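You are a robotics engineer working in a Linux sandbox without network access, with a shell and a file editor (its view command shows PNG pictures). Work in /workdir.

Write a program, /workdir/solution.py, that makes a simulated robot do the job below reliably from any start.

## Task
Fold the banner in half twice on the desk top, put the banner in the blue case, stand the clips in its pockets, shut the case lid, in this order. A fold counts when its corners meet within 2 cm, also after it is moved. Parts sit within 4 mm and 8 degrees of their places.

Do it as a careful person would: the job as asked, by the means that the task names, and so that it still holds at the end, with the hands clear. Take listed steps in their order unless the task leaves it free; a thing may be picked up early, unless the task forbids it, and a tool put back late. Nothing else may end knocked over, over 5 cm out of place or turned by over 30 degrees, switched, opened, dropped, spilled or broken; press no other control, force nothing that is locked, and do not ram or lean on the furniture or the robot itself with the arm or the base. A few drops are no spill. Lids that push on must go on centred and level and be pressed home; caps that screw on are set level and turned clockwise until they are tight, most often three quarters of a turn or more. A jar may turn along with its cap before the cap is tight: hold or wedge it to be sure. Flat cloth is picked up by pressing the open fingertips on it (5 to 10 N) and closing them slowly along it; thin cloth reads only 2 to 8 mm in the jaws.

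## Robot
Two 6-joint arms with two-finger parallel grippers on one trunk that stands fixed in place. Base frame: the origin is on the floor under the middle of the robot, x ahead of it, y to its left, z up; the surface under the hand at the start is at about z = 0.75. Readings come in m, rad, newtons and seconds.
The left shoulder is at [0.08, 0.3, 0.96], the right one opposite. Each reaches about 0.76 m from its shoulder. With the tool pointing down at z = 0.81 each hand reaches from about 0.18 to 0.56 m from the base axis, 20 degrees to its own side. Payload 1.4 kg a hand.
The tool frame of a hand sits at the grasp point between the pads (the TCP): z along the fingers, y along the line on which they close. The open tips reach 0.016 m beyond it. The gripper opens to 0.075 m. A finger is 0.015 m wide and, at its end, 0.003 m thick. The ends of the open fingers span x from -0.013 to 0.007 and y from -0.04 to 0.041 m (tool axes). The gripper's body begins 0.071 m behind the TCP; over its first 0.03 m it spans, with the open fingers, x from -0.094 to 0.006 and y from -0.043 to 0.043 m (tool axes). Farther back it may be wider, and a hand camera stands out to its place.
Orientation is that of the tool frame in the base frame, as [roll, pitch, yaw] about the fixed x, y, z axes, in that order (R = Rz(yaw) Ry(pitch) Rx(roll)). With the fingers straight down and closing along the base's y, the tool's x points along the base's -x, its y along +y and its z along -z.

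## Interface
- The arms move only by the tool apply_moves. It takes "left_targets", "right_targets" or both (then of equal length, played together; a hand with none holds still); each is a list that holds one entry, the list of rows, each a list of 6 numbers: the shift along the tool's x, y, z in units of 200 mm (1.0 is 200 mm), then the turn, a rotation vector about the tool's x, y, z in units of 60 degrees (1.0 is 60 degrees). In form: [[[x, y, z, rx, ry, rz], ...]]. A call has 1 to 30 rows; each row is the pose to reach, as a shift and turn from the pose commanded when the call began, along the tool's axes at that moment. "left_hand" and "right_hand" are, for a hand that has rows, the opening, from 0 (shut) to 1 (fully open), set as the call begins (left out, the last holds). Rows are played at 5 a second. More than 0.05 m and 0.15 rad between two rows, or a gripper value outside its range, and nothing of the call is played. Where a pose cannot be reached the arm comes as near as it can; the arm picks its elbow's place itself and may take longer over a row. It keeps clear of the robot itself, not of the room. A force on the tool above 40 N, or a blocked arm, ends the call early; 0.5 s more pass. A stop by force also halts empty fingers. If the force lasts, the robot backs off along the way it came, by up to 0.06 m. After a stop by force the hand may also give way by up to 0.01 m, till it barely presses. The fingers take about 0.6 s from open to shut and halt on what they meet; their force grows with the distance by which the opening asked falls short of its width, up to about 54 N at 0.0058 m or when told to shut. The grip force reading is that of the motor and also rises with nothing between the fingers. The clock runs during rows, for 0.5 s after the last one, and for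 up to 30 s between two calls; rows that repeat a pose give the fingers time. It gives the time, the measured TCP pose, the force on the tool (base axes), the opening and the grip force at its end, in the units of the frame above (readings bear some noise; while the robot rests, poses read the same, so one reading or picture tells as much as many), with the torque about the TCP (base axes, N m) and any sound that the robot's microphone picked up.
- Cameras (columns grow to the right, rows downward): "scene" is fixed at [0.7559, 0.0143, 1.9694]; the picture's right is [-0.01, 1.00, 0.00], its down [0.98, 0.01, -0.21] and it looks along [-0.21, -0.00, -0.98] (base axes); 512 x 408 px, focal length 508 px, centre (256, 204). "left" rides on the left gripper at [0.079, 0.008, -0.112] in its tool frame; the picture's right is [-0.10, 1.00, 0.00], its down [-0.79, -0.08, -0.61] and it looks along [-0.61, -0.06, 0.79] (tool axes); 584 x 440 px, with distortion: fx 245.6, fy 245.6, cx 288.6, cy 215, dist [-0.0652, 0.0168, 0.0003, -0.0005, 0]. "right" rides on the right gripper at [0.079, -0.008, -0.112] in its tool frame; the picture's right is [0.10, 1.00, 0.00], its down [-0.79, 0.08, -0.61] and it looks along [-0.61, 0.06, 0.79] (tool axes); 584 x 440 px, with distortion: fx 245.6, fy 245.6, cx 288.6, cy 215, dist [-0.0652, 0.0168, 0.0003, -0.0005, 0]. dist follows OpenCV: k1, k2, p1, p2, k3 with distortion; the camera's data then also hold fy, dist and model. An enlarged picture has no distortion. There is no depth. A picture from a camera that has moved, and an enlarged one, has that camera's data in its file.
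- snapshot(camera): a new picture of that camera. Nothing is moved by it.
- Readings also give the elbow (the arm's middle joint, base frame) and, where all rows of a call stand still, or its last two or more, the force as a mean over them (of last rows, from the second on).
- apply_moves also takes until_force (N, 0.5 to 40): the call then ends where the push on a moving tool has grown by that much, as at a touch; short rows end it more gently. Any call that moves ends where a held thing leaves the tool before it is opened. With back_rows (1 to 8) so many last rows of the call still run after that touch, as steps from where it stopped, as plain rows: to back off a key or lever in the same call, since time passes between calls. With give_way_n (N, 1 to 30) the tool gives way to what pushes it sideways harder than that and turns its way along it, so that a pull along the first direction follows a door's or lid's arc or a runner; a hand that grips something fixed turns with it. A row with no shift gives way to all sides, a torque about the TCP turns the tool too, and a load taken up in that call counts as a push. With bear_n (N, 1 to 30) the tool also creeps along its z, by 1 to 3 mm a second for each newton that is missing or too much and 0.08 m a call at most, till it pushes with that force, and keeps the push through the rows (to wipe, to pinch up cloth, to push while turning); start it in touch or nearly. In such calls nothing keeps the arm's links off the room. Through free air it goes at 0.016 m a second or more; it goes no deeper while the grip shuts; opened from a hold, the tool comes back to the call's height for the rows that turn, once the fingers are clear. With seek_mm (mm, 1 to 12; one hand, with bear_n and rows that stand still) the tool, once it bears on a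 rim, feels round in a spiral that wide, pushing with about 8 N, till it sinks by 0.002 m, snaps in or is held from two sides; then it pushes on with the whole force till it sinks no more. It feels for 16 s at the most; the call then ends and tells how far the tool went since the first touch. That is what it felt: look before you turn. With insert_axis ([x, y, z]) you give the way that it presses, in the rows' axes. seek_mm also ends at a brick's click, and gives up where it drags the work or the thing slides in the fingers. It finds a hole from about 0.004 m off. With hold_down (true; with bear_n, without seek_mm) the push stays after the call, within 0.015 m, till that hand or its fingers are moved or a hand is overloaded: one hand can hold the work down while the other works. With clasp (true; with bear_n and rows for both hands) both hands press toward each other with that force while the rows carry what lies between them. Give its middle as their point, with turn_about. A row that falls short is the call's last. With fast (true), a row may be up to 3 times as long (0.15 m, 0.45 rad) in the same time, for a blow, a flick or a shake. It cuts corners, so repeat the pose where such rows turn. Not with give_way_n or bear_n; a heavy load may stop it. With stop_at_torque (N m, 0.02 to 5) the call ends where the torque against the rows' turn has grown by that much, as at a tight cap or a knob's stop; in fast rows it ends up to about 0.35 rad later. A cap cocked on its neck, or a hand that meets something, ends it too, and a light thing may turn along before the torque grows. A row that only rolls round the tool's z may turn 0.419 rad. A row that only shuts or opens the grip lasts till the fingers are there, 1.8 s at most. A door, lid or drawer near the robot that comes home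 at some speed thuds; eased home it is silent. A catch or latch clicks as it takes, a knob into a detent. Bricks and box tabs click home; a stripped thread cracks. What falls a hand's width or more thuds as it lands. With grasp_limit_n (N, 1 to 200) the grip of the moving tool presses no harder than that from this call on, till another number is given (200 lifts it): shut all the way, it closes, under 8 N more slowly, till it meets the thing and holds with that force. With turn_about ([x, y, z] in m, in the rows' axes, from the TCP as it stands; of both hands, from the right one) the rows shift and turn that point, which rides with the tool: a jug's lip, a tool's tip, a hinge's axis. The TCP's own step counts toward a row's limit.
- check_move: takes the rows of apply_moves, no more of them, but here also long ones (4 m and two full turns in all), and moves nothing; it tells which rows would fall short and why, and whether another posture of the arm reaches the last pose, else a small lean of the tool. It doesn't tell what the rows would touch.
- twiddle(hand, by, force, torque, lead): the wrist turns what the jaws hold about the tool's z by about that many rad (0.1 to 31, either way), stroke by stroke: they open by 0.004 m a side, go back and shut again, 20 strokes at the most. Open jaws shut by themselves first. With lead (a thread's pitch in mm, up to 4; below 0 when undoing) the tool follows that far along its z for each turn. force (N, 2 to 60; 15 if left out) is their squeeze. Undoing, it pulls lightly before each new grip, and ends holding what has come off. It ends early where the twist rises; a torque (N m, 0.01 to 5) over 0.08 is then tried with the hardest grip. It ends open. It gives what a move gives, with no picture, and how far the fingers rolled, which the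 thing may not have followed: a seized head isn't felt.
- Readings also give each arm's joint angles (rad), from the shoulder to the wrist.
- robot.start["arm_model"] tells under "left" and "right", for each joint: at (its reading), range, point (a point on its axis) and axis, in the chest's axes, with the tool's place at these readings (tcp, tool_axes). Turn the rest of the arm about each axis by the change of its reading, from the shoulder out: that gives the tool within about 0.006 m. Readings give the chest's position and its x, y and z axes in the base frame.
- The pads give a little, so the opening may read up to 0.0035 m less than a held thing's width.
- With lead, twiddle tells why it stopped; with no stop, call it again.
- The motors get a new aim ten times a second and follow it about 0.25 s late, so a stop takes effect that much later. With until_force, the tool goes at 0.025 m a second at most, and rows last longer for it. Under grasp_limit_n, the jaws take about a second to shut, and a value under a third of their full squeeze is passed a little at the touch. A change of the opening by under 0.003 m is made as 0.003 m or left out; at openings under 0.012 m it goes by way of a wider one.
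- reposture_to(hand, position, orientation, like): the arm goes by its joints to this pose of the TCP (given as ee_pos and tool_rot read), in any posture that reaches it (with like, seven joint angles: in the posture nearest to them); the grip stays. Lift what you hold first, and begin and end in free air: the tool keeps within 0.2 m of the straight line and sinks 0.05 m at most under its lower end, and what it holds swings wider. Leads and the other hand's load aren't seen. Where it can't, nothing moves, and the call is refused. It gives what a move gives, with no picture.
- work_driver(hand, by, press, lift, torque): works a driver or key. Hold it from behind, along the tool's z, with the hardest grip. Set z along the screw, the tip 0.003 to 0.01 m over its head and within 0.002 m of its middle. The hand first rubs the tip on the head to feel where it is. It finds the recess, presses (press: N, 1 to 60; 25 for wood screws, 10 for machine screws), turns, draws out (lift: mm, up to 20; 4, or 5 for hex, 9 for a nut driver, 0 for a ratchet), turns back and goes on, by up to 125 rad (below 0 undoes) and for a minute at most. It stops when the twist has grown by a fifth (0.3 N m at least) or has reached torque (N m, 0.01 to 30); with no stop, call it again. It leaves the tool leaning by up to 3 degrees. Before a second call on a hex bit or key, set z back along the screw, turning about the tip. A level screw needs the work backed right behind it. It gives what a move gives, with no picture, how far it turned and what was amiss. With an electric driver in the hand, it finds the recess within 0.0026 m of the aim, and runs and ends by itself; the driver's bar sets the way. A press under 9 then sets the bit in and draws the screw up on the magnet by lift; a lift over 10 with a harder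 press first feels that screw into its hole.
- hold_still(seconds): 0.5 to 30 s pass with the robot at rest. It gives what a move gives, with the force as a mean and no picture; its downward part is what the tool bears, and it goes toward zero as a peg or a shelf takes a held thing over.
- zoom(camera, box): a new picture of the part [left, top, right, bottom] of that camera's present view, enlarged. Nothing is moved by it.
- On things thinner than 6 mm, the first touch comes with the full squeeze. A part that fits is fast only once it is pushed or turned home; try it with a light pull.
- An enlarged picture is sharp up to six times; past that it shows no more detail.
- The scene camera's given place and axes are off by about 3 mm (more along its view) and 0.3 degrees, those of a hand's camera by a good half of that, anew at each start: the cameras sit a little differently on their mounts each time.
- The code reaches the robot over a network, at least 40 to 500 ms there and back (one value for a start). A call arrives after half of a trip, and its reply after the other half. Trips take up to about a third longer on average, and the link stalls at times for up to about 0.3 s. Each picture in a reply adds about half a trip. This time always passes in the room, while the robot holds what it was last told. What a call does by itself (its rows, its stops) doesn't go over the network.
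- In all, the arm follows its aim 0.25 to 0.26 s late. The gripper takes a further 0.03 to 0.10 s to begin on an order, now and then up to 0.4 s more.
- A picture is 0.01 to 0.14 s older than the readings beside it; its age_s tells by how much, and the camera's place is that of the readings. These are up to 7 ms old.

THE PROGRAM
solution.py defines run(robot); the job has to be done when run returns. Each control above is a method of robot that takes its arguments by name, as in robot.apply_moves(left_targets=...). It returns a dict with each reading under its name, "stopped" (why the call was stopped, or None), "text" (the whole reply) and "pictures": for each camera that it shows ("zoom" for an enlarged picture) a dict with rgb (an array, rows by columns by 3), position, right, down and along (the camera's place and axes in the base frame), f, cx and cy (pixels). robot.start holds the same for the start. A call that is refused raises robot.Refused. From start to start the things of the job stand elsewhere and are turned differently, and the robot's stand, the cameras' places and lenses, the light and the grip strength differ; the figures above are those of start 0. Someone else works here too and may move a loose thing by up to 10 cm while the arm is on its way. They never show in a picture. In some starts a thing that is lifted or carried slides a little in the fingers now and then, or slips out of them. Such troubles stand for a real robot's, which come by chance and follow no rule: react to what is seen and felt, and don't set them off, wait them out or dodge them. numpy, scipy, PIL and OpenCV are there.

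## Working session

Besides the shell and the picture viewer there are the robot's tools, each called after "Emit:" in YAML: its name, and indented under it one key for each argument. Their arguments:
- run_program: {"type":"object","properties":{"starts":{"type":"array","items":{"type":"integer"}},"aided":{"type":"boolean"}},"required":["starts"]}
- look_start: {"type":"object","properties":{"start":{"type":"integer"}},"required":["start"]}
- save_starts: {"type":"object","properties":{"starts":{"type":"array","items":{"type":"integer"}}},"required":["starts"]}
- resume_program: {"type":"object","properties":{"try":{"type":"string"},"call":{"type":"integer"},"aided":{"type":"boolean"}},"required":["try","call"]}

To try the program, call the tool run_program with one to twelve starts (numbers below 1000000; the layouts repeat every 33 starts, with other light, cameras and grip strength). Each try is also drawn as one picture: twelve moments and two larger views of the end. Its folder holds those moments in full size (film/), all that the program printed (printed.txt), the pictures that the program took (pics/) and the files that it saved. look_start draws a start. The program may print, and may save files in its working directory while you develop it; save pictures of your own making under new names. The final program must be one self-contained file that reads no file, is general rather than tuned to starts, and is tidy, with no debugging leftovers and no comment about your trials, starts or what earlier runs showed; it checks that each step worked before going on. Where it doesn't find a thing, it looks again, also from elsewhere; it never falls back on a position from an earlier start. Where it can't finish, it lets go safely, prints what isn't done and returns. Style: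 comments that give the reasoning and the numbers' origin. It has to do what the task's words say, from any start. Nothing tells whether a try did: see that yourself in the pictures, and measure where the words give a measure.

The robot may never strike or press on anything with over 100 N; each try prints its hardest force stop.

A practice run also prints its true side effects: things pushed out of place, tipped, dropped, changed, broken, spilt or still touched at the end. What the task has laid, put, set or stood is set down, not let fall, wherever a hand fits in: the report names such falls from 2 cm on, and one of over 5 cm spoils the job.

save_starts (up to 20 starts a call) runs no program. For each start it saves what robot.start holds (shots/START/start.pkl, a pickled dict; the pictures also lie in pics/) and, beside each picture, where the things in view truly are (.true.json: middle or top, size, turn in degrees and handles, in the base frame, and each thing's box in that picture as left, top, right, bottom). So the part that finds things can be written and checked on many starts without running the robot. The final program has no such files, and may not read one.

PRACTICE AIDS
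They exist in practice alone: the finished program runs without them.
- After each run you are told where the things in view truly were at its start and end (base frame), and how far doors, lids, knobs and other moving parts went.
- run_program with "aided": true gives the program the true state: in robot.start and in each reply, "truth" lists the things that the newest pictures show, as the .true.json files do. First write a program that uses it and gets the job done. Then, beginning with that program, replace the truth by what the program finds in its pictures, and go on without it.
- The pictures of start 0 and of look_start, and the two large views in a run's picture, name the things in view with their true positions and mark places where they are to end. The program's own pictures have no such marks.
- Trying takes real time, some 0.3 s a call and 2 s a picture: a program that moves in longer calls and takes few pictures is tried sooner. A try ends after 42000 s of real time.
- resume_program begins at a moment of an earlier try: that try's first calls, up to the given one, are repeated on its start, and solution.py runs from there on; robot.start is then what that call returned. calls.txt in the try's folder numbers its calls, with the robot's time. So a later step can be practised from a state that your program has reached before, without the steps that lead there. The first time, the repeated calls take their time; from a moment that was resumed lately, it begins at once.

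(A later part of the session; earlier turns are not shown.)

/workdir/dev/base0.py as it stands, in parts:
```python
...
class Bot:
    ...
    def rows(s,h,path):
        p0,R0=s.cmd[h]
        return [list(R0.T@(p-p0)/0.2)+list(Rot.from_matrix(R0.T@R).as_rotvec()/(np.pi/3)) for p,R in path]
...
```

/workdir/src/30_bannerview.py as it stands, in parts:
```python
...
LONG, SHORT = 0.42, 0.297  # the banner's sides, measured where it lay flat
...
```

View /workdir/v/a.png

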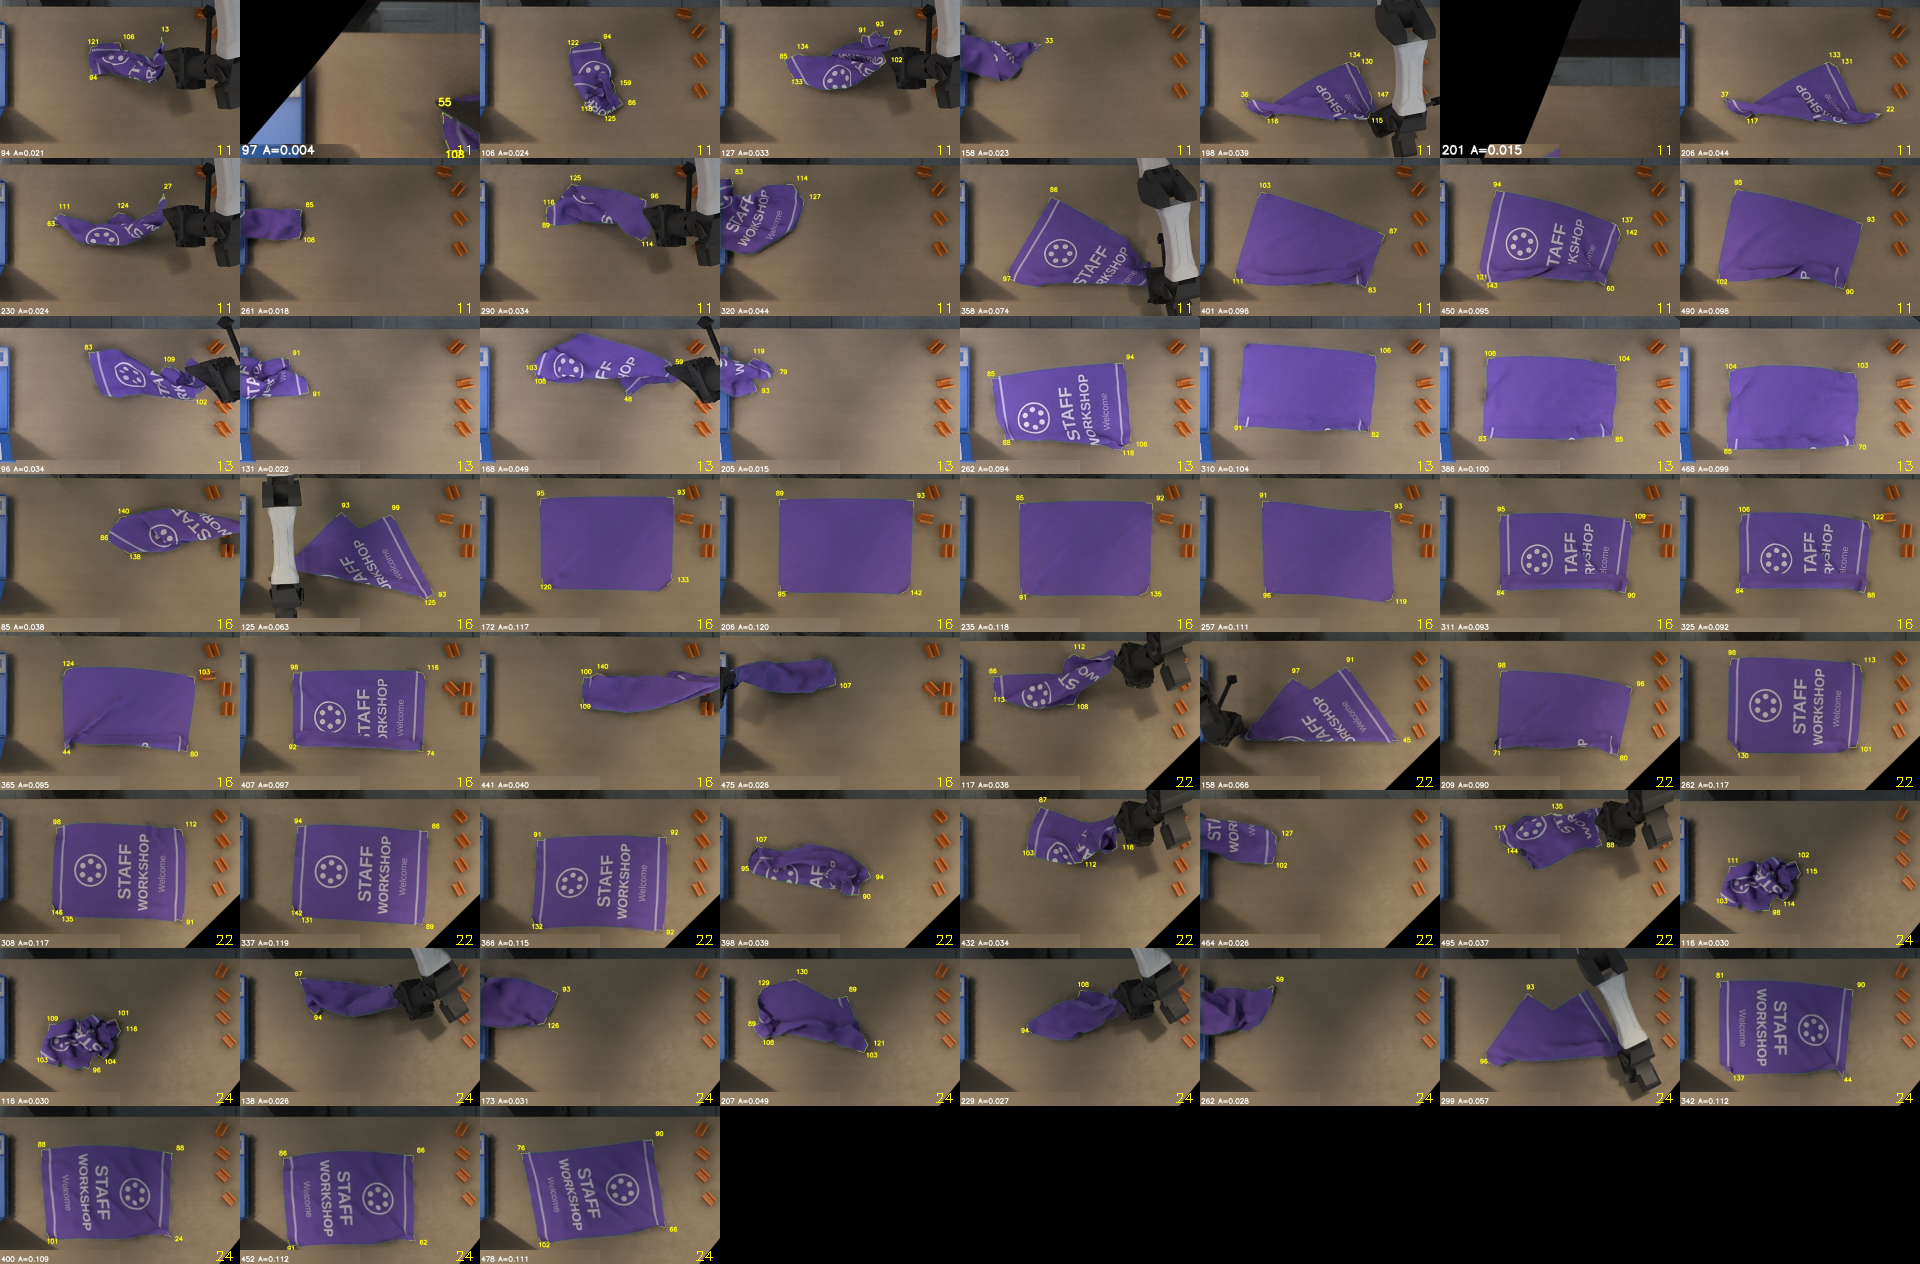

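```bash
cd /workdir; grep -h " sheet " runs/030_start*/log.txt | python3 -c "
import sys,re
v=[]
for l in sys.stdin:
    m=re.search(r'size \[(\d+),(\d+)\].* A ([\d.]+)',l)
    if m and float(m[3])>.085 and int(m[2])>380: v.append(int(m[1]))
print(sorted(v))"; grep -h -A0 "shaken" runs/030_start{0,1,4,7,11,13,16,22}/log.txt | sed 's/|[0-9]*\]/]/' | awk '{print $1,$3,$4}' | grep -v -E "\-4[3-9],|,4[3-9],|,5[0-9]," | head -30; cat runs/030_start6/pics/002_scene.json | head -c 600; ls runs/030_start6/pics | sed -n 100,110p; cat src/40_eyes.py src/20_pictures.py
```

```text
[221, 231, 231, 232, 232, 233, 234, 234, 235, 237, 238, 238, 238, 240, 244, 248, 248, 249, 249, 251, 251, 252, 253, 253, 254, 254, 254, 255, 256, 268, 272, 277, 277, 277, 277, 279, 279, 279, 283, 283, 284, 284, 285, 285, 285, 286, 287, 288, 289, 289, 289, 289, 289, 290, 290, 291, 292, 292, 292]
--  
[233.1] [[-2,2,-28],[0,0,-1],[-2,-37,0],[4,-37,-26]] [265,372,262,396]
--  
[439.4] [[0,0,-1],[4,-1,-28],[4,-41,-25],[0,-37,-2]] [268,401,241,373]
--  
[98.9] [[0,0,0],[-1,-17,-21],[1,-50,-2],[-2,-32,-23]] [270,374,277,397]
--  
[138.3] [[-3,5,-27],[0,0,-1],[1,-37,-2],[1,-35,-30]] [260,374,278,407]
--  
[294.8] [[1,0,-6],[5,0,-23],[3,-31,-25],[0,-24,-5]] [179,311,219,246]
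--  
[333.7] [[6,6,-25],[0,1,-3],[1,-33,-2],[3,-34,-26]] [231,340,248,405]
--  
[373.2] [[-1,0,0],[5,0,-24],[2,-39,-25],[0,-37,0]] [243,390,243,374]
--  
[412.9] [[0,2,-25],[1,1,-1],[0,-36,-2],[2,-37,-25]] [244,368,237,394]
--  
--  
[194.5] [[0,-1,-1],[-1,-24,-7],[3,-37,-27],[0,-37,-1]] [242,239,265,362]
--  
--  
[302.1] [[-1,4,-25],[1,-1,-2],[0,-34,-1],[4,-36,-21]] [234,330,201,399]
--  
[348.1] [[2,-1,-3],[8,0,-24],[4,-39,-25],[0,-37,-1]] [218,388,245,369]
--  
[386.5] [[6,2,-22],[1,1,-3],[1,-38,-1],[3,-38,-24]] [199,384,234,401]
--  
[425.1] [[1,1,-1],[6,2,-24],[2,-38,-26],[0,-37,-1]] [232,397,247,379]
--  
[462.0] [[6,4,-23],[3,0,-2],[-1,-36,-1],[3,-36,-25]] [212,359,248,401]
{"position": [0.8097, 0.0923, 1.9407], "right": [-0.1169, 0.9931, 0.0], "down": [0.9336, 0.1099, -0.341], "along": [-0.3387, -0.0399, -0.9401], "f": 467.6, "cx": 256.0, "cy": 204.0, "age_s": 0.11}255_zoom.png
256_zoom.json
256_zoom.png
257_zoom.json
257_zoom.png
295_zoom.json
295_zoom.png
296_zoom.json
296_zoom.png
297_zoom.json
297_zoom.png
# ---------------------------------------------------------------------------------------------
# Looking
# ---------------------------------------------------------------------------------------------

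# Drawn back and aside, the hands hide least of the desk from the scene camera.
PARKED = {hand: (np.array([0.16, 0.5 * SIDE[hand], 1.0]), tool(0.9 * SIDE[hand])) for hand in HANDS}


class Eyes:
    """Takes pictures with the cameras' true places, and keeps track of the case."""

    def __init__(self, robot, arms):
        self.robot, self.arms = robot, arms
        self.overview = Camera(robot.start["pictures"]["scene"])
        self.scene_error = np.zeros(6)
        self.mount_error = {hand: np.zeros(6) for hand in HANDS}
        self.case = self.first_case = None

    def scene(self, points=None):
        """A picture of the scene camera, enlarged to just hold the given points."""
        if points is None:
            camera = Camera(self.robot.snapshot(camera="scene")["pictures"]["scene"])
        else:
            pixels, size = self.overview.pixels(points), np.array(self.overview.rgb.shape[1::-1])
            low = np.clip(np.floor(pixels.min(0)) - 3, 0, size - 20)
            high = np.clip(np.ceil(pixels.max(0)) + 4, low + 20, size)
            camera = Camera(self.robot.zoom(camera="scene", box=[int(v) for v in (*low, *high)])["pictures"]["zoom"])
        camera = camera.moved(self.scene_error, self.overview.position)
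        camera.hidden = self._behind_arms(camera, HANDS)
        return camera

    def from_hand(self, hand):
        arms = self.arms
        camera = Camera(self.robot.snapshot(camera=hand)["pictures"][hand])
        (read_at, read_axes), (point, axes) = arms.reading(hand), arms.pose(hand)
        camera = camera.moved(np.append(point - read_at, turn_between(read_axes, axes)), read_at)
        camera = camera.moved((self.mount_error[hand].reshape(2, 3) @ axes.T).ravel(), point)
        # The outline of fingers and gripper, traced in a picture and taken back into the tool's axes.
        mask = np.zeros(camera.rgb.shape[:2], np.uint8)
        finger = np.array([[0.007, 0, 0.017], [0.007, 0.004, 0.017], [-0.005, 0.016, -0.015], [-0.028, 0.06, -0.038],
                           [-0.045, 0.05, -0.055], [-0.045, 0, -0.04]]) + [0, arms.gap(hand) / 2, 0]
        body = np.array([[x, y, z] for x, z in ((-0.03, -0.038), (-0.06, -0.13)) for y in (-0.075, 0.075)])
        for part in (finger, finger * [1, -1, 1], body):
            fill_hull(mask, camera.pixels(point + part @ axes.T))
        camera.hidden = cv2.dilate(mask, disc(3)) > 0
        return camera

    def _behind_arms(self, camera, hands):
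        """The pixels that the arms may hide, from generous boxes round their links."""
        mask = np.zeros(camera.rgb.shape[:2], np.uint8)
        cube = box_corners([-1] * 3, [1] * 3)
        for hand in hands:
            point, axes = self.arms.pose(hand)
            links = [np.append(ARM_ROOT[hand], SHOULDER_Z), np.array(self.arms.state[hand + "_elbow"]),
                     point - axes @ (WRIST_TO_TCP + [0, 0, WRIST_LINK]), point - axes @ (WRIST_TO_TCP - [0, 0, 0.05])]
            for start, end, girth in zip(links, links[1:], (0.04, 0.04, 0.05)):
                fill_hull(mask, camera.pixels(np.vstack([start + girth * cube, end + girth * cube])))
            half = self.arms.gap(hand) / 2
            fingers = np.vstack([box_corners([-0.013, -half - 0.004, 0], [0.007, half + 0.004, TIP]),
                                 box_corners([-0.085, -0.06, -0.11], [0.006, 0.06, -0.06])])
            for part in (fingers, box_corners([0, -0.03, -0.16], [0.105, 0.03, -0.09])):
                fill_hull(mask, camera.pixels(point + part @ axes.T))
        return mask > 0

    def find_case(self, camera):
        """Look for the open case all over the desk, and fit it in an enlarged picture. Returns whether it was found."""
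        colour = blueness(camera.rgb)
        chart = Chart([0.1, -0.9], [0.8, 0.5], FRAME_TOP, 0.005)
        seen = camera.sample(np.where(camera.hidden, 0, colour - 0.5).astype(np.float32), chart.points)
        # From above it is a blue square with a grey frame round four pockets, and bare desk before and beside it.
        offsets = np.stack(np.meshgrid(*[np.arange(-0.22, 0.221, 0.005)] * 2, indexing="ij"), -1)
        yaws, scores = np.radians(np.arange(-36, 37, 6)), []
        for yaw in yaws:
            x, y = np.moveaxis(offsets @ yawed(yaw)[:2, :2], -1, 0)
            out = np.maximum(abs(x), abs(y)) - CASE_HALF
            pocket = (abs(x - POCKET_X) < POCKET_HALF[0]) & (np.abs(y[..., None] - POCKET_YS).min(-1) < POCKET_HALF[1])
            pattern = np.select([(out > 0.02) & (out < 0.05) & (x < 0), out > 0, pocket, x < DIVIDER_X[0]], [-1, 0, 2, -2], 1)
            scores.append(cv2.filter2D(seen, -1, pattern.astype(np.float32), borderType=cv2.BORDER_CONSTANT))
        score, yaw = np.max(scores, 0), yaws[np.argmax(scores, 0)]
        peaks = np.argwhere(score == ndimage.maximum_filter(score, 9))
        peaks = sorted(map(tuple, peaks), key=lambda peak: -score[peak])[:6]
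        # Other blue things look much the same at this coarse scale; the edges tell them apart.
        fits = [self._fit_case(camera, Case(*chart.points[peak][:2], yaw[peak]), (8, 5, 3)) for peak in peaks]
        if not self.check_case(max(fits, key=lambda fit: fit[1])[0]):
            return False
        self.first_case = self.first_case or self.case
        return True

    def check_case(self, *guesses):
        """Fit the case, which is light and may have been pushed, in an enlarged picture. Returns whether it fits."""
        camera = self.scene(guesses[0].point(box_corners([-0.18, -0.17, 0], [0.2, 0.17, 0.1])))
        camera.hidden |= covered(camera.rgb)
        case, match = max((self._fit_case(camera, guess, (12, 6, 3)) for guess in guesses), key=lambda fit: fit[1])
        log('case', mm(case.place), np.degrees([case.yaw, case.lid]).round(1), round(match, 2))
        if match > 0.5:
            self.case = case
        return match > 0.5

    @staticmethod
    def _fit_case(camera, guess, reaches):
        numbers, _, match = fit_edges(lambda v: (Case(*v).solid(), camera), [*guess.place, guess.yaw, guess.lid],
                                      [0.03, 0.03, 0.2, 0.05], blueness(camera.rgb), reaches, camera.hidden)
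        return Case(*numbers), match

    def register(self, camera, pivot, spread, reaches):
        """How a camera has to be shifted and turned to see the case where it stands."""
        solid = self.case.solid()
        return fit_edges(lambda change: (solid, camera.moved(change, pivot)), np.zeros(6), spread,
                         blueness(camera.rgb), reaches, camera.hidden)

    def case_from(self, hand, camera):
        """The case's origin and axes as they are to a hand, from its picture; None if the case isn't made out."""
        point, camera = self.arms.pose(hand)[0], copy(camera)
        camera.hidden = camera.hidden | covered(camera.rgb)
        change, _, match = self.register(camera, point, [0.006] * 3 + [0.02] * 3, (14, 8, 4, 3))
        log('  case from hand', mm(change[:3]), np.degrees(change[3:]).round(1), round(match, 2))
        # The hand truly is elsewhere by that change, so to the hand the case seems off the other way.
        back = turn(-change[3:])
        origin = point + back @ (at(self.case.place, 0) - point - change[:3])
        return (origin, back @ yawed(self.case.yaw)) if match > 0.45 else None

    def desk(self, low, high):
        """An enlarged picture of a part of the desk."""
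        return self.without_lid(self.scene(box_corners(at(low, 0), at(high, 0.03))))

    def without_lid(self, camera):
        """The picture with the lid masked, whose purple label and orange tab are like banner and clips."""
        mask = camera.hidden.astype(np.uint8)
        for length, half in ((LID_LENGTH, CASE_HALF), (TAB_END + 0.015, TAB_HALF + 0.015)):
            spots = product(np.linspace(0, length, 7), np.linspace(-half, half, 7), (-0.005, 0.005))
            points = np.array([self.case.on_lid(*spot) for spot in spots])
            in_view = (points - camera.position) @ camera.axes[:, 2] > 0.35 * np.linalg.norm(points - camera.position, axis=1)
            if in_view.any():
                fill_hull(mask, camera.pixels(points[in_view]))
        camera.hidden = mask > 0
        return camera

    def banner(self, camera=None):
        """The banner as it lies on the desk to the left of the case."""
        low, high = self.first_case.place + [-0.21, 0.1], self.first_case.place + [0.36, 0.84]
        return BannerView(camera or self.desk(low, high), low, high)

    def banner_near(self, hand, place, height, reach=0.13):
        """The banner round a place, as that hand's camera shows it."""
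        view = BannerView(self.without_lid(self.from_hand(hand)), place - reach, place + reach, height)
        dbg_near(view, hand)
        return view

    def clips(self, camera=None):
        """The clips on the desk to the left of the case."""
        low, high = self.first_case.place + [-0.2, 0.14], self.first_case.place + [0.42, 0.95]
        camera = camera or self.desk(low, high)
        clips = [fit_clip(camera, place, mask) for place, mask in orange_patches(camera) if ((low < place) & (place < high)).all()]
        log('clips', [(mm(c.place), round(np.degrees(c.yaw)), round(c.match, 2)) for c in clips])
        return [clip for clip in clips if clip.match > 0.25]

    def clips_at_case(self):
        """The pockets in which a clip is seated, and the other clips in the case and before it."""
        case = self.case
        camera = self.desk(*np.sort(case.point([[-0.18, -0.16, 0], [0.1, 0.16, 0]])[:, :2], 0))
        filled, astray = [], []
        for place, mask in orange_patches(camera):
            y = case.local(at(place, 0))[1]
            pocket = min(POCKET_YS, key=lambda pocket: abs(pocket - y))
            if norm(place - case.point([POCKET_X, pocket, 0])[:2]) < 0.02 and seated_in(camera, at(case.place, 0), yawed(case.yaw), pocket):
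                filled.append(pocket)
            elif abs(y) < 0.14:
                astray.append(fit_clip(camera, place, mask, CASE_FLOOR))
        log('clips at case', filled, [(mm(self.case.local(at(c.place, 0))[:2] - [POCKET_X, 0]), round(np.degrees(c.yaw)), round(c.match, 2)) for c in astray])
        return filled, astray
# ---------------------------------------------------------------------------------------------
# Pictures
# ---------------------------------------------------------------------------------------------


class Camera:
    """A picture together with the place that it was taken from."""

    def __init__(self, picture):
        self.rgb = np.asarray(picture["rgb"])
        self.position = np.array(picture["position"], float)
        self.axes = np.array([picture["right"], picture["down"], picture["along"]], float).T
        self.focal = np.array([picture["f"], picture.get("fy", picture["f"])], float)
        # The given centre counts from the picture's corner, the pixel indices from a pixel's middle.
        self.centre = np.array([picture["cx"], picture["cy"]], float) - 0.5
        self.lens = np.array(picture.get("dist", np.zeros(5)), float)

    def moved(self, change, pivot):
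        """This camera shifted by change[:3] and turned about the pivot by change[3:]."""
        camera, spin = copy(self), turn(change[3:])
        camera.position, camera.axes = pivot + spin @ (self.position - pivot) + change[:3], spin @ self.axes
        return camera

    def pixels(self, points):
        local = (np.asarray(points) - self.position) @ self.axes
        depth = np.maximum(local[..., 2], 1e-3)
        x, y = np.clip(local[..., 0] / depth, -3, 3), np.clip(local[..., 1] / depth, -3, 3)
        k1, k2, p1, p2, k3 = self.lens
        r2 = x * x + y * y
        radial = 1 + r2 * (k1 + r2 * (k2 + r2 * k3))
        bent = np.stack([x * radial + 2 * p1 * x * y + p2 * (r2 + 2 * x * x),
                         y * radial + p1 * (r2 + 2 * y * y) + 2 * p2 * x * y], -1)
        return bent * self.focal + self.centre

    def rays(self, pixels):
        flat = ((np.asarray(pixels, float) - self.centre) / self.focal).reshape(-1, 1, 2)
        straight = cv2.undistortPoints(flat, np.eye(3), self.lens).reshape(-1, 2)
        return np.column_stack([straight, np.ones(len(straight))]) @ self.axes.T

    def on_plane(self, pixels, height):
        rays = self.rays(pixels)
        reach = (DESK_Z + height - self.position[2]) / np.minimum(rays[:, 2], -1e-3)
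        return (self.position + rays * reach[:, None])[:, :2]

    def sample(self, image, points, outside=0):
        """The values of an image of this camera where the points (an array of rows and columns) show."""
        where = self.pixels(points).astype(np.float32)
        return cv2.remap(image, where[..., 0], where[..., 1], cv2.INTER_LINEAR, borderValue=(outside,) * 4)


def tints(rgb):
    """Logarithmic red-to-green and blue-to-green ratios, which shadows leave alone, and the brightness."""
    logs = np.log(cv2.GaussianBlur(rgb.astype(np.float32), (0, 0), 0.6) + 6)
    return logs[..., 0] - logs[..., 1], logs[..., 2] - logs[..., 1], logs.mean(-1)


def purpleness(rgb):
    """About 0.55 on the banner's ground, 0.15 on its print and near 0 on desk, robot, case and clips."""
    red, blue, _ = tints(rgb)
    return np.where(blue > -0.05, 0.55 * blue + 0.83 * red, np.minimum(0.55 * blue + 0.83 * red, 0)).astype(np.float32)


def blueness(rgb):
    """1 on the case, about a half on the banner and 0 on the desk, grey things and clips."""
    red, blue, _ = tints(rgb)
    return np.clip((blue - red - 0.1) / 0.7, 0, 1)


def orangeness(rgb):
    """1 on the clips and 0 on the desk, whose red tints were measured as over 0.4 and under 0.19; 0 on the banner."""
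    red, blue, _ = tints(rgb)
    return np.clip((red - 0.14) / 0.3, 0, 1) * np.clip((0.05 - blue) / 0.25, 0, 1)


def disc(radius):
    return cv2.getStructuringElement(cv2.MORPH_ELLIPSE, (2 * radius + 1, 2 * radius + 1))


def covered(rgb):
    """The pixels of banner and clips, and those next to them."""
    return cv2.dilate(((purpleness(rgb) > 0.3) | (orangeness(rgb) > 0.5)).astype(np.uint8), disc(3)) > 0


def fill_hull(mask, pixels):
    cv2.fillConvexPoly(mask, cv2.convexHull(np.clip(pixels, -4000, 4000).round().astype(np.int32)), 1)


def box_corners(low, high):
    return np.array(list(product(*zip(low, high))))


class Chart:
    """A level rectangle over the desk as a grid of cells: rows run along x, columns along y."""

    def __init__(self, low, high, height=0.0, cell=0.001):
        self.low, self.cell = np.array(low, float), cell
        x, y = (np.arange(low[k], high[k], cell) for k in (0, 1))
        self.points = np.stack([*np.meshgrid(x, y, indexing="ij"), np.full((len(x), len(y)), DESK_Z + height)], -1)

    def read(self, image, places):
        """An image's values at places on the desk."""
        cells = (np.asarray(places) - self.low) / self.cell
        return ndimage.map_coordinates(image, np.moveaxis(cells, -1, 0), order=1)

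    def outline(self, mask):
        """The longest outline in a mask, counterclockwise on the desk."""
        contours, _ = cv2.findContours(mask.astype(np.uint8), cv2.RETR_EXTERNAL, cv2.CHAIN_APPROX_NONE)
        line = self.low + max(contours, key=len)[:, 0, ::-1] * self.cell
        return line if cv2.contourArea(line.astype(np.float32), True) > 0 else line[::-1]
```

```bash
cd /workdir
cp -r src src_v5; cat src/70_clips.py src/80_lid.py
```

```text
# ---------------------------------------------------------------------------------------------
# The clips
# ---------------------------------------------------------------------------------------------

CLIP_GRIP_HEIGHT = 0.016  # of the fingertips over the clip's foot: they stay above the pockets' frame
CLIP_HOVER = 0.045  # from here the hand camera sees all of the clip past the fingers
CLIP_PACE = 0.25  # a clip that slips out at this speed is too slow to topple
# A pocket leaves 1.2 mm a side and the arm hits a place to about 2 mm, so the clip goes in leaning, one corner first.
# Across and along the pocket: the lean, how far from the far walls the corner enters, how far past them the hand aims.
POCKET_LEAN, POCKET_ENTRY, POCKET_OVER = np.array([0.2, 0.16]), 0.005, np.array([0.007, 0.01])
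POCKET_PRESS = 0.003  # the hand aims this far under what the clip rides on


class Hold:
    """A way for a hand to hold a clip: the hand's yaw and tilt, and the clip's yaw against the hand's."""

    def __init__(self, hand, yaw, tilt, twist, opening):
        self.hand, self.yaw, self.tilt, self.twist, self.opening = hand, yaw, tilt, twist, opening
        self.high = 0.0  # how much higher than planned the fingers took it

    def pose(self, place, yaw, rise=0.0):
        """The hand's pose when the held clip stands at a place. Tilted fingers reach a little past its middle."""
        axes = tool(yaw, self.tilt)
        past, lower = (0.006 * self.tilt, 0.004) if self.tilt else (-0.003, 0.0)
        return at(place + past * heading(yaw), CLIP_GRIP_HEIGHT - lower + rise) - TIP * axes[:, 2], axes


class PocketView:
    """A pocket and the held clip as one picture shows both, so that the errors of arm and camera drop out.

    The seat is the shift of the clip's foot from the TCP and its turn, in the tool's axes.
    """

    def __init__(self, floor, axes, seat):
        self.floor, self.axes, self.seat = floor, axes, seat

    def foot(self, pose):
        """Where the clip's foot is against the pocket's floor when the hand has this pose."""
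        return (pose[0] + pose[1] @ self.seat[:3] - self.floor) @ self.axes

    def pose(self, yaw, shift, height, lean=(0, 0)):
        """The hand's pose with the clip's foot this far from the pocket's floor, and its top leaning that way."""
        axes = self.axes @ turn(np.append(across(lean), 0)) @ tool(yaw) @ turn(-self.seat[3:])
        return self.floor + self.axes @ np.append(shift, height) - axes @ self.seat[:3], axes


class ClipHands(Crew):
    """Picks clips up, moves them about the desk and stands them in the pockets."""

    def __init__(self, arms, eyes):
        super().__init__(arms, eyes)
        self.others, self.outline = [], np.zeros((0, 2))  # the clips and the banner that a hand has to keep off

    def survey(self, count):
        """The clips on the desk; if the scene camera shows fewer than so many, the hands' cameras look too."""
        self.park()
        clips = self.eyes.clips()
        for camera in self.other_views() if len(clips) < count else ():
            clips += [new for new in self.eyes.clips(camera)
                      if new.match > 0.6 and all(norm(new.place - clip.place) > 0.035 for clip in clips)]
            if len(clips) >= count:
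                break
        return clips

    def room(self, hand, pose, opening):
        """How far fingers, gripper and camera stay from the case and from what lies on the desk, taken as 35 mm high."""
        fingers = [[x, side * (opening / 2 + 0.006), 0.008, 0.007] for side in (-1, 1) for x in (-0.008, 0.003)]
        spheres = np.vstack([fingers, HAND_SPHERES[[0, 1, 2, 3, 8, 9]]])
        middles = pose[0] + spheres[:, :3] @ pose[1].T
        things = np.vstack([self.outline] + [other.solid().edges()[0][:, :2] for other in self.others])
        level = np.linalg.norm(middles[:, None, :2] - things, axis=-1).min(1, initial=1)
        gaps = np.hypot(level, np.maximum(middles[:, 2] - DESK_Z - 0.035, 0)) - spheres[:, 3]
        return min(gaps.min(), self.case.clearance(hand, pose), off_trunk(hand, pose))

    def hold_for(self, hand, clip, then=None):
        """The best way to take a clip, with which the hand can also stand it at the place then; None if there is none.

        The right hand takes it as the pockets need it: upright and across its width.
        """
        out, best, least = outward(hand, clip.place), None, np.inf
        ways = product(range(4), (0, -0.25, 0.25, -0.5, 0.5), np.arange(0, 0.91, 0.1))
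        for quarter, off, tilt in ways if hand == "left" else product((0, 2), [0], [0]):
            yaw = out + wrap(clip.yaw + quarter * np.pi / 2 + off - out)
            cost = 1.2 * (quarter % 2) + 4 * abs(off) + 2 * tilt + 0.3 * abs(yaw - out)
            if cost > least or abs(yaw - out) > MOST_TWIST:
                continue
            width = 2 * (CLIP_HALF[0] * abs(np.sin(yaw - clip.yaw)) + CLIP_HALF[1] * abs(np.cos(yaw - clip.yaw)))
            hold = Hold(hand, yaw, tilt, quarter * np.pi / 2, width + (0.01 if clip.foot > 0 else 0.018))
            poses = [hold.pose(clip.place, yaw)] + ([] if then is None else [hold.pose(then, outward(hand, then))])
            if min(joint_room(hand, *pose, elbow=0) for pose in poses) > 0.05:
                cost += 200 * max(0.0, 0.008 - self.room(hand, poses[0], hold.opening)) - 4 * min(joint_room(hand, *poses[0]) - 0.1, 0)
                if cost < least:
                    best, least = hold, cost
        return best

    def sight(self, hand, clip):
        """The clip nearest to an expected one as the hand's camera shows it, or None."""
        camera = self.eyes.from_hand(hand)
        patches = [patch for patch in orange_patches(camera) if norm(patch[0] - clip.place) < 0.15]
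        if not patches:
            return None
        seen = fit_clip(camera, *min(patches, key=lambda patch: norm(patch[0] - clip.place)), clip.foot, 0.005)
        log('sight', hand[0], mm(seen.place - clip.place), round(np.degrees(seen.yaw)), 'foot', mm(seen.foot), round(seen.match, 2))
        return seen if seen.match > 0.45 else None

    def pick(self, hand, clip, then=None):
        """Returns the hold, or None if the clip wasn't got. It may have been moved meanwhile, so the hand looks first."""
        arms = self.arms
        for _ in range(3):
            self.others = [other for other in self.others if norm(other.place - clip.place) > 0.022]
            hold = self.hold_for(hand, clip, then)
            if hold is None:
                return None
            self.travel({hand: within_reach(hand, hold.pose(clip.place, hold.yaw, CLIP_HOVER))}, {hand: hold.opening}, wait=1)
            seen = self.sight(hand, clip)
            if seen is None:
                return None
            turned = wrap(seen.yaw - clip.yaw, np.pi)
            if norm(seen.place - clip.place) < 0.02 and abs(turned) < 0.25:
                break
            clip = Clip(*seen.place, seen.yaw, clip.foot)
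        else:
            return None
        hold.yaw += turned
        arms.go(hand, within_reach(hand, hold.pose(seen.place, hold.yaw, seen.foot + 0.025)), speed=0.1, wait=1)
        lag = (arms.aim[hand][0] - arms.pose(hand)[0])[:2]
        arms.go(hand, hold.pose(seen.place + lag, hold.yaw, seen.foot), speed=0.06)
        log('pick', hand[0], mm(seen.place), 'yaw', round(np.degrees(hold.yaw)), 'tilt', round(hold.tilt, 1), 'twist', round(hold.twist, 1), 'off', mm(arms.pose(hand)[0] - hold.pose(seen.place, hold.yaw, seen.foot)[0]))
        arms.grip({hand: 0.0}, grasp_limit_n=30)
        hold.high = arms.pose(hand)[0][2] - hold.pose(seen.place, hold.yaw, seen.foot)[0][2]
        log('gap', arms.gap(hand))
        if self.has_clip(hand):
            return hold
        arms.grip({hand: hold.opening})
        return None

    def has_clip(self, hand):
        return 0.019 < self.arms.gap(hand) < 0.05

    def put(self, hold, place, yaw):
        """Stand the held clip on the desk, with the hand at the given yaw. Returns whether it came along."""
        arms, hand = self.arms, hold.hand
        if self.travel({hand: within_reach(hand, hold.pose(place, yaw, 0.02))}, height=0.09, pace=CLIP_PACE):
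            arms.grip({hand: 0.0})
        if not self.has_clip(hand):
            return False
        # Aiming a little into the desk, the soft arm makes sure that the clip stands before the fingers open.
        arms.go(hand, within_reach(hand, hold.pose(place, yaw, 0.012)), hold.pose(place, yaw, hold.high - 0.005), speed=[0.15, 0.05])
        log('put', hand[0], mm(place), 'off', mm(arms.pose(hand)[0] - hold.pose(place, yaw, hold.high)[0]), arms.state[hand + '_force'])
        arms.grip({hand: hold.opening})
        arms.go(hand, within_reach(hand, hold.pose(place, yaw, 0.04)), speed=0.12)
        return True

    def clear_lane(self):
        """Move the clips that stand where the banner has to be spread into a row at the desk top's left end."""
        side, moved = self.eyes.first_case.place[1], False
        for _ in range(8):
            clips = self.survey(len(POCKET_YS))
            self.outline = self.eyes.banner().line[::5]
            inside = [clip for clip in clips if clip.place[1] < side + 0.72
                      and (clip.place[0] < self.edge + 0.4 or np.linalg.norm(self.outline - clip.place, axis=1).min(initial=1) < 0.05)]
            if not inside:
                break
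            clip = max(inside, key=lambda clip: clip.place[1] - clip.place[0])
            self.others = [other for other in clips if other is not clip]
            spots = [np.array([self.edge + x, side + y]) for y in (0.785, 0.86) for x in np.arange(0.045, 0.34, 0.01)]
            spot = next(spot for spot in spots if all(norm(spot - other.place) > 0.068 for other in self.others))
            hold = self.pick("left", clip, spot)
            if hold:
                self.put(hold, spot, outward("left", spot))
            moved = True
        self.outline = self.outline[:0]
        return moved

    def set_out(self, hold):
        """Stand the held clip where the right hand can take it upright. Returns it, or None if it was lost."""
        best, least = None, np.inf
        for x, y in product(np.arange(0.05, 0.3, 0.02), np.arange(0.21, 0.6, 0.02)):
            place = np.array([self.edge + x, self.case.place[1] + y])
            cost = max(norm(place - ARM_ROOT["right"]) - 0.42, 0) * 20 + norm(place - ARM_ROOT[hold.hand])
            if cost < least and all(norm(place - other.place) > 0.085 for other in self.others):
                # Its length is to point toward the right arm, as far as the hand's yaw allows.
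                out = outward(hold.hand, place)
                yaw = out + np.clip(wrap(outward("right", place) + hold.twist - out, np.pi), hold.tilt - 1.3, 1.3 - hold.tilt)
                pose = hold.pose(place, yaw)
                if joint_room(hold.hand, *pose) > 0.1 and self.room(hold.hand, pose, hold.opening) > 0.01:
                    best, least = (place, yaw), cost
        return Clip(*best[0], best[1] - hold.twist) if self.put(hold, *best) else None

    def view_pocket(self, pocket, seat):
        """What the right hand's camera shows of a pocket and the held clip, or None."""
        camera, (point, axes) = self.eyes.from_hand("right"), self.arms.pose("right")
        case = self.eyes.case_from("right", camera)
        if case is None:
            return None
        screen = CASE_BODY.placed(*case).as_screen()
        seat, _, match = fit_edges(lambda v: (CLIP.placed(point + axes @ v[:3], axes @ turn(v[3:]) @ POINTING_DOWN) + screen, camera),
                                   seat, [0.003, 0.002, 0.002, 0.01, 0.04, 0.01], orangeness(camera.rgb), (14, 7, 4, 3), camera.hidden)
        view = PocketView(case[0] + case[1] @ [POCKET_X, pocket, CASE_FLOOR], case[1], seat)
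        log('  seat', (seat[:3] * 1000).round(1), np.degrees(seat[3:]).round(1), round(match, 2), 'off', mm(view.foot((point, axes))))
        dbg_pocket(self, pocket)
        return view if match > 0.35 else None

    def insert(self, hold, pocket, yaw):
        """Stand the clip that the right hand holds in a pocket; yaw is the hand's against the case. Returns whether it is in."""
        arms = self.arms
        seat = np.array([-0.003, 0, TIP + CLIP_GRIP_HEIGHT + hold.high, 0, 0, 0])
        above = self.case.point([POCKET_X, pocket, seat[2] + CASE_RIM + 0.012]), tool(self.case.yaw + yaw)
        if self.travel({"right": above}, height=0.095, wait=1, pace=CLIP_PACE):
            return False
        view = self.view_pocket(pocket, seat)
        # Leaning away from the case's near wall and toward its middle keeps the fingers off the walls.
        way, half = np.array([1.0, -np.sign(pocket)]), np.array(CLIP_HALF[::-1])
        lean, entry, over = POCKET_LEAN * way, -POCKET_ENTRY * way, POCKET_OVER * way
        # The foot's heights at which the low corner is on the floor, level with the frame, and the high edges rest on the frame.
        down = half @ POCKET_LEAN
        level = down + FRAME_TOP - CASE_FLOOR
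        deep, shallow = np.sort(level - (half + POCKET_HALF - POCKET_ENTRY) * POCKET_LEAN)
        # The low corner dips in; sliding on, it meets the pocket's two walls, and the high edges slip off the frame.
        steps = [(entry, shallow, lean), ([over[0], entry[1]], deep, lean), (over * [0.7, 1], deep - 0.002, lean),
                 (0.0012 * way, down, lean), (0 * way, 0, 0 * lean)]
        for attempt in range(4):
            if view is None:
                return False
            if attempt:
                arms.go("right", view.pose(yaw, [0, 0], level + 0.015), speed=0.06)
            arms.go("right", view.pose(yaw, entry, level + 0.012, lean), view.pose(yaw, entry, level + 0.005, lean), speed=0.04, wait=1)
            view = self.view_pocket(pocket, view.seat)
            if view is None:
                return False
            lag = arms.aim["right"][0] - arms.pose("right")[0]
            for shift, height, leaning in steps:
                point, axes = view.pose(yaw, shift, height - POCKET_PRESS, leaning)
                if arms.go("right", (point + lag, axes), speed=0.025):
                    break
            log('  in', mm(view.foot(arms.pose("right"))), arms.state['right_force'])
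            if self.has_clip("right") and view.foot(arms.pose("right"))[2] < 0.004:
                arms.grip({"right": 0.031})
                arms.go("right", raised(arms.aim["right"], 0.05), speed=0.08)
                dbg_seated(self, pocket)
                return True
        return False

    def stand_clips(self):
        """Each clip goes from the left hand over the desk to the right one, which alone reaches all pockets."""
        for _ in range(12):
            self.park()
            self.locate_case()
            filled, astray = self.eyes.clips_at_case()
            # The hand faces the way that its wrist turns most easily, and has the filled pockets behind it.
            side = 1 if outward("right", self.case.point([POCKET_X, 0, 0])) > self.case.yaw else -1
            empty = [pocket for pocket in POCKET_YS[::side] if pocket not in filled]
            if not empty:
                return
            self.others = astray or self.survey(len(empty))
            if not self.others:
                raise Trouble("a clip is not to be seen")
            clip = min(self.others, key=lambda clip: norm(clip.place - ARM_ROOT["right"]))
            if not astray and norm(clip.place - ARM_ROOT["right"]) > 0.46:
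                hold = self.pick("left", min(self.others, key=lambda clip: norm(clip.place - ARM_ROOT["left"])))
                clip = hold and self.set_out(hold)
                self.park()
            hold = clip and self.pick("right", clip)
            if hold and not self.insert(hold, empty[0], side * np.pi / 2) and self.has_clip("right"):
                self.set_out(hold)
        raise Trouble("not all clips would go into the pockets")
# ---------------------------------------------------------------------------------------------
# The lid
# ---------------------------------------------------------------------------------------------

TAB_GRIP = 0.273  # from the hinge; the fingertips, 12 mm past this, then miss the lid's edge as the tab swings round
MOST_PRESS = 36  # newtons, just under the arm's own force stop


class LidHand(Crew):
    """Takes the tab by its sides, so that it can pivot between the pads, and eases the lid down."""

    def on_tab(self, angle, shift, back=0.0):
        """The right hand's pose with the ends of its pads on the tab, drawn back along the fingers by so much."""
        tab = Case(*self.case.place, self.case.yaw, angle).on_lid(TAB_GRIP) + shift
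        for tilt in np.arange(0.7 * min(angle, 1.0), 1.5, 0.02):
            axes = tool(self.case.yaw, tilt)
            point = tab - axes @ [-0.003, 0, 0.004]
            if joint_room("right", point, axes) > 0.12:
                break
        return point - back * axes[:, 2], axes

    def tab_in(self, camera, angle):
        """The shift from its expected place at which a picture shows the tab's end, with the lid at this angle; or None."""
        case, near = Case(*self.case.place, self.case.yaw, angle), np.zeros(camera.rgb.shape[:2], np.uint8)
        corners = product((LID_LENGTH - 0.015, TAB_END + 0.03), (-2 * TAB_HALF, 2 * TAB_HALF))
        fill_hull(near, camera.pixels([case.on_lid(*corner) for corner in corners]))
        red, blue, _ = tints(camera.rgb)
        # Red over blue measures under 0.4 on the desk and, as it shines, 0.7 to 1.7 on the tab, which fills a sixth of this patch.
        near = (near > 0) & ~camera.hidden
        least = max(0.5, 0.7 * np.percentile(np.append((red - blue)[near], 0), 92))
        orange = cv2.morphologyEx((near & (red - blue > least)).astype(np.uint8), cv2.MORPH_OPEN, disc(1))
        if orange.sum() < 50:
            return None
        hinge = case.on_lid(0)
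        radial, sideways, normal = (case.on_lid(*step) - hinge for step in np.eye(3))
        rays = camera.rays(np.argwhere(orange)[:, ::-1])
        points = camera.position - hinge + rays * ((hinge - camera.position) @ normal / (rays @ normal))[:, None]
        sides, end = np.percentile(points @ sideways, [1, 99]), np.percentile(points @ radial, 98)
        log('tab', mm(sides), mm(end))
        return sides.mean() * sideways + (end - TAB_END) * radial if abs(np.ptp(sides) - 2 * TAB_HALF) < 0.012 else None

    def take_tab(self):
        """The open fingers leave 7 mm on each side of the tab, so the hand comes to rest and looks twice on its way in.

        Returns the tab's shift if the fingers have it, else None.
        """
        arms, lid, shift = self.arms, self.case.lid, np.zeros(3)
        self.travel({"right": self.on_tab(lid, shift, 0.07)}, {"right": FULL_GAP}, wait=3)
        for back in (0.035, 0.03):
            shift = self.tab_in(self.eyes.from_hand("right"), lid)
            if shift is None:
                return None
            arms.go("right", self.on_tab(lid, shift, back), speed=0.08, wait=1)
            arms.settle(["right"], 0.0015, 3)
        stopped = arms.go("right", self.on_tab(lid, shift), speed=0.05, wait=1)
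        dbg_lid(self, 'at tab', shift)
        if not stopped and norm(arms.pose("right")[0] - arms.aim["right"][0]) < 0.009:
            arms.grip({"right": 0.0}, grasp_limit_n=25)
        return shift if TAB_HALF < arms.gap("right") < 2 * TAB_HALF + 0.006 else None

    def lower(self):
        arms, shift = self.arms, self.take_tab()
        if shift is not None:
            path = [self.on_tab(share * self.case.lid + 0.04, share * shift) for share in np.linspace(1, 0, 19)[1:]]
            arms.go("right", *path, speed=[0.13] * 16 + [0.08] * 2)
            dbg_lid(self, 'down', shift)
        arms.grip({"right": FULL_GAP})
        point, axes = arms.aim["right"]
        arms.go("right", within_reach("right", (point - 0.05 * axes[:, 2], axes)), speed=0.12)

    def press(self, shift):
        """Press the lid home, within the case's outline so that the case doesn't tip. Returns whether it is home."""
        arms, clicks = self.arms, self.arms.clicks
        spot, axes = self.case.point([0.015 - CASE_HALF, 0, HINGE[2] + 0.002 + TIP]) + shift, tool(self.case.yaw)
        self.travel({"right": (spot + UP * 0.04, axes)}, {"right": 0.0}, wait=2)
        for depth in np.arange(0, 0.1, 0.008):
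            stopped = arms.go("right", (spot - UP * depth, axes), speed=0.03)
            log('lid press', mm(depth), mm(arms.pose("right")[0] - spot), arms.state['right_force'], arms.clicks)
            if stopped or arms.clicks > clicks or arms.state["right_force"][2] > MOST_PRESS - 5:
                break
        # Resting on its catch, the lid's edge stands 12 mm higher than when it is home.
        home = arms.clicks > clicks or arms.pose("right")[0][2] < spot[2] + 0.003
        arms.go("right", (spot + UP * 0.05, axes), speed=0.1)
        return home

    def lid_down(self):
        """The tab's shift if the lid is down, which it shows by lying before the case; else None."""
        self.park()
        shift = self.tab_in(self.eyes.scene(self.case.point(box_corners([-0.2, -0.15, 0], [0.15, 0.15, 0.05]))), 0.0)
        # With the lid up, the clips show next to that place.
        return shift if shift is not None and norm(shift) < 0.02 else None

    def shut_lid(self):
        for _ in range(5):
            clicks, shift = self.arms.clicks, self.lid_down()
            if shift is None:
                guesses = [Case(*self.case.place, self.case.yaw, np.radians(angle)) for angle in (85, 95, 105)]
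                if not self.eyes.check_case(*guesses):
                    self.locate_case()
                self.lower()
                shift = self.lid_down()
            if shift is not None:
                self.case.lid = 0.0
                if (self.arms.clicks > clicks or self.press(shift)) and self.lid_down() is not None:
                    return
        raise Trouble("the lid would not shut")
```

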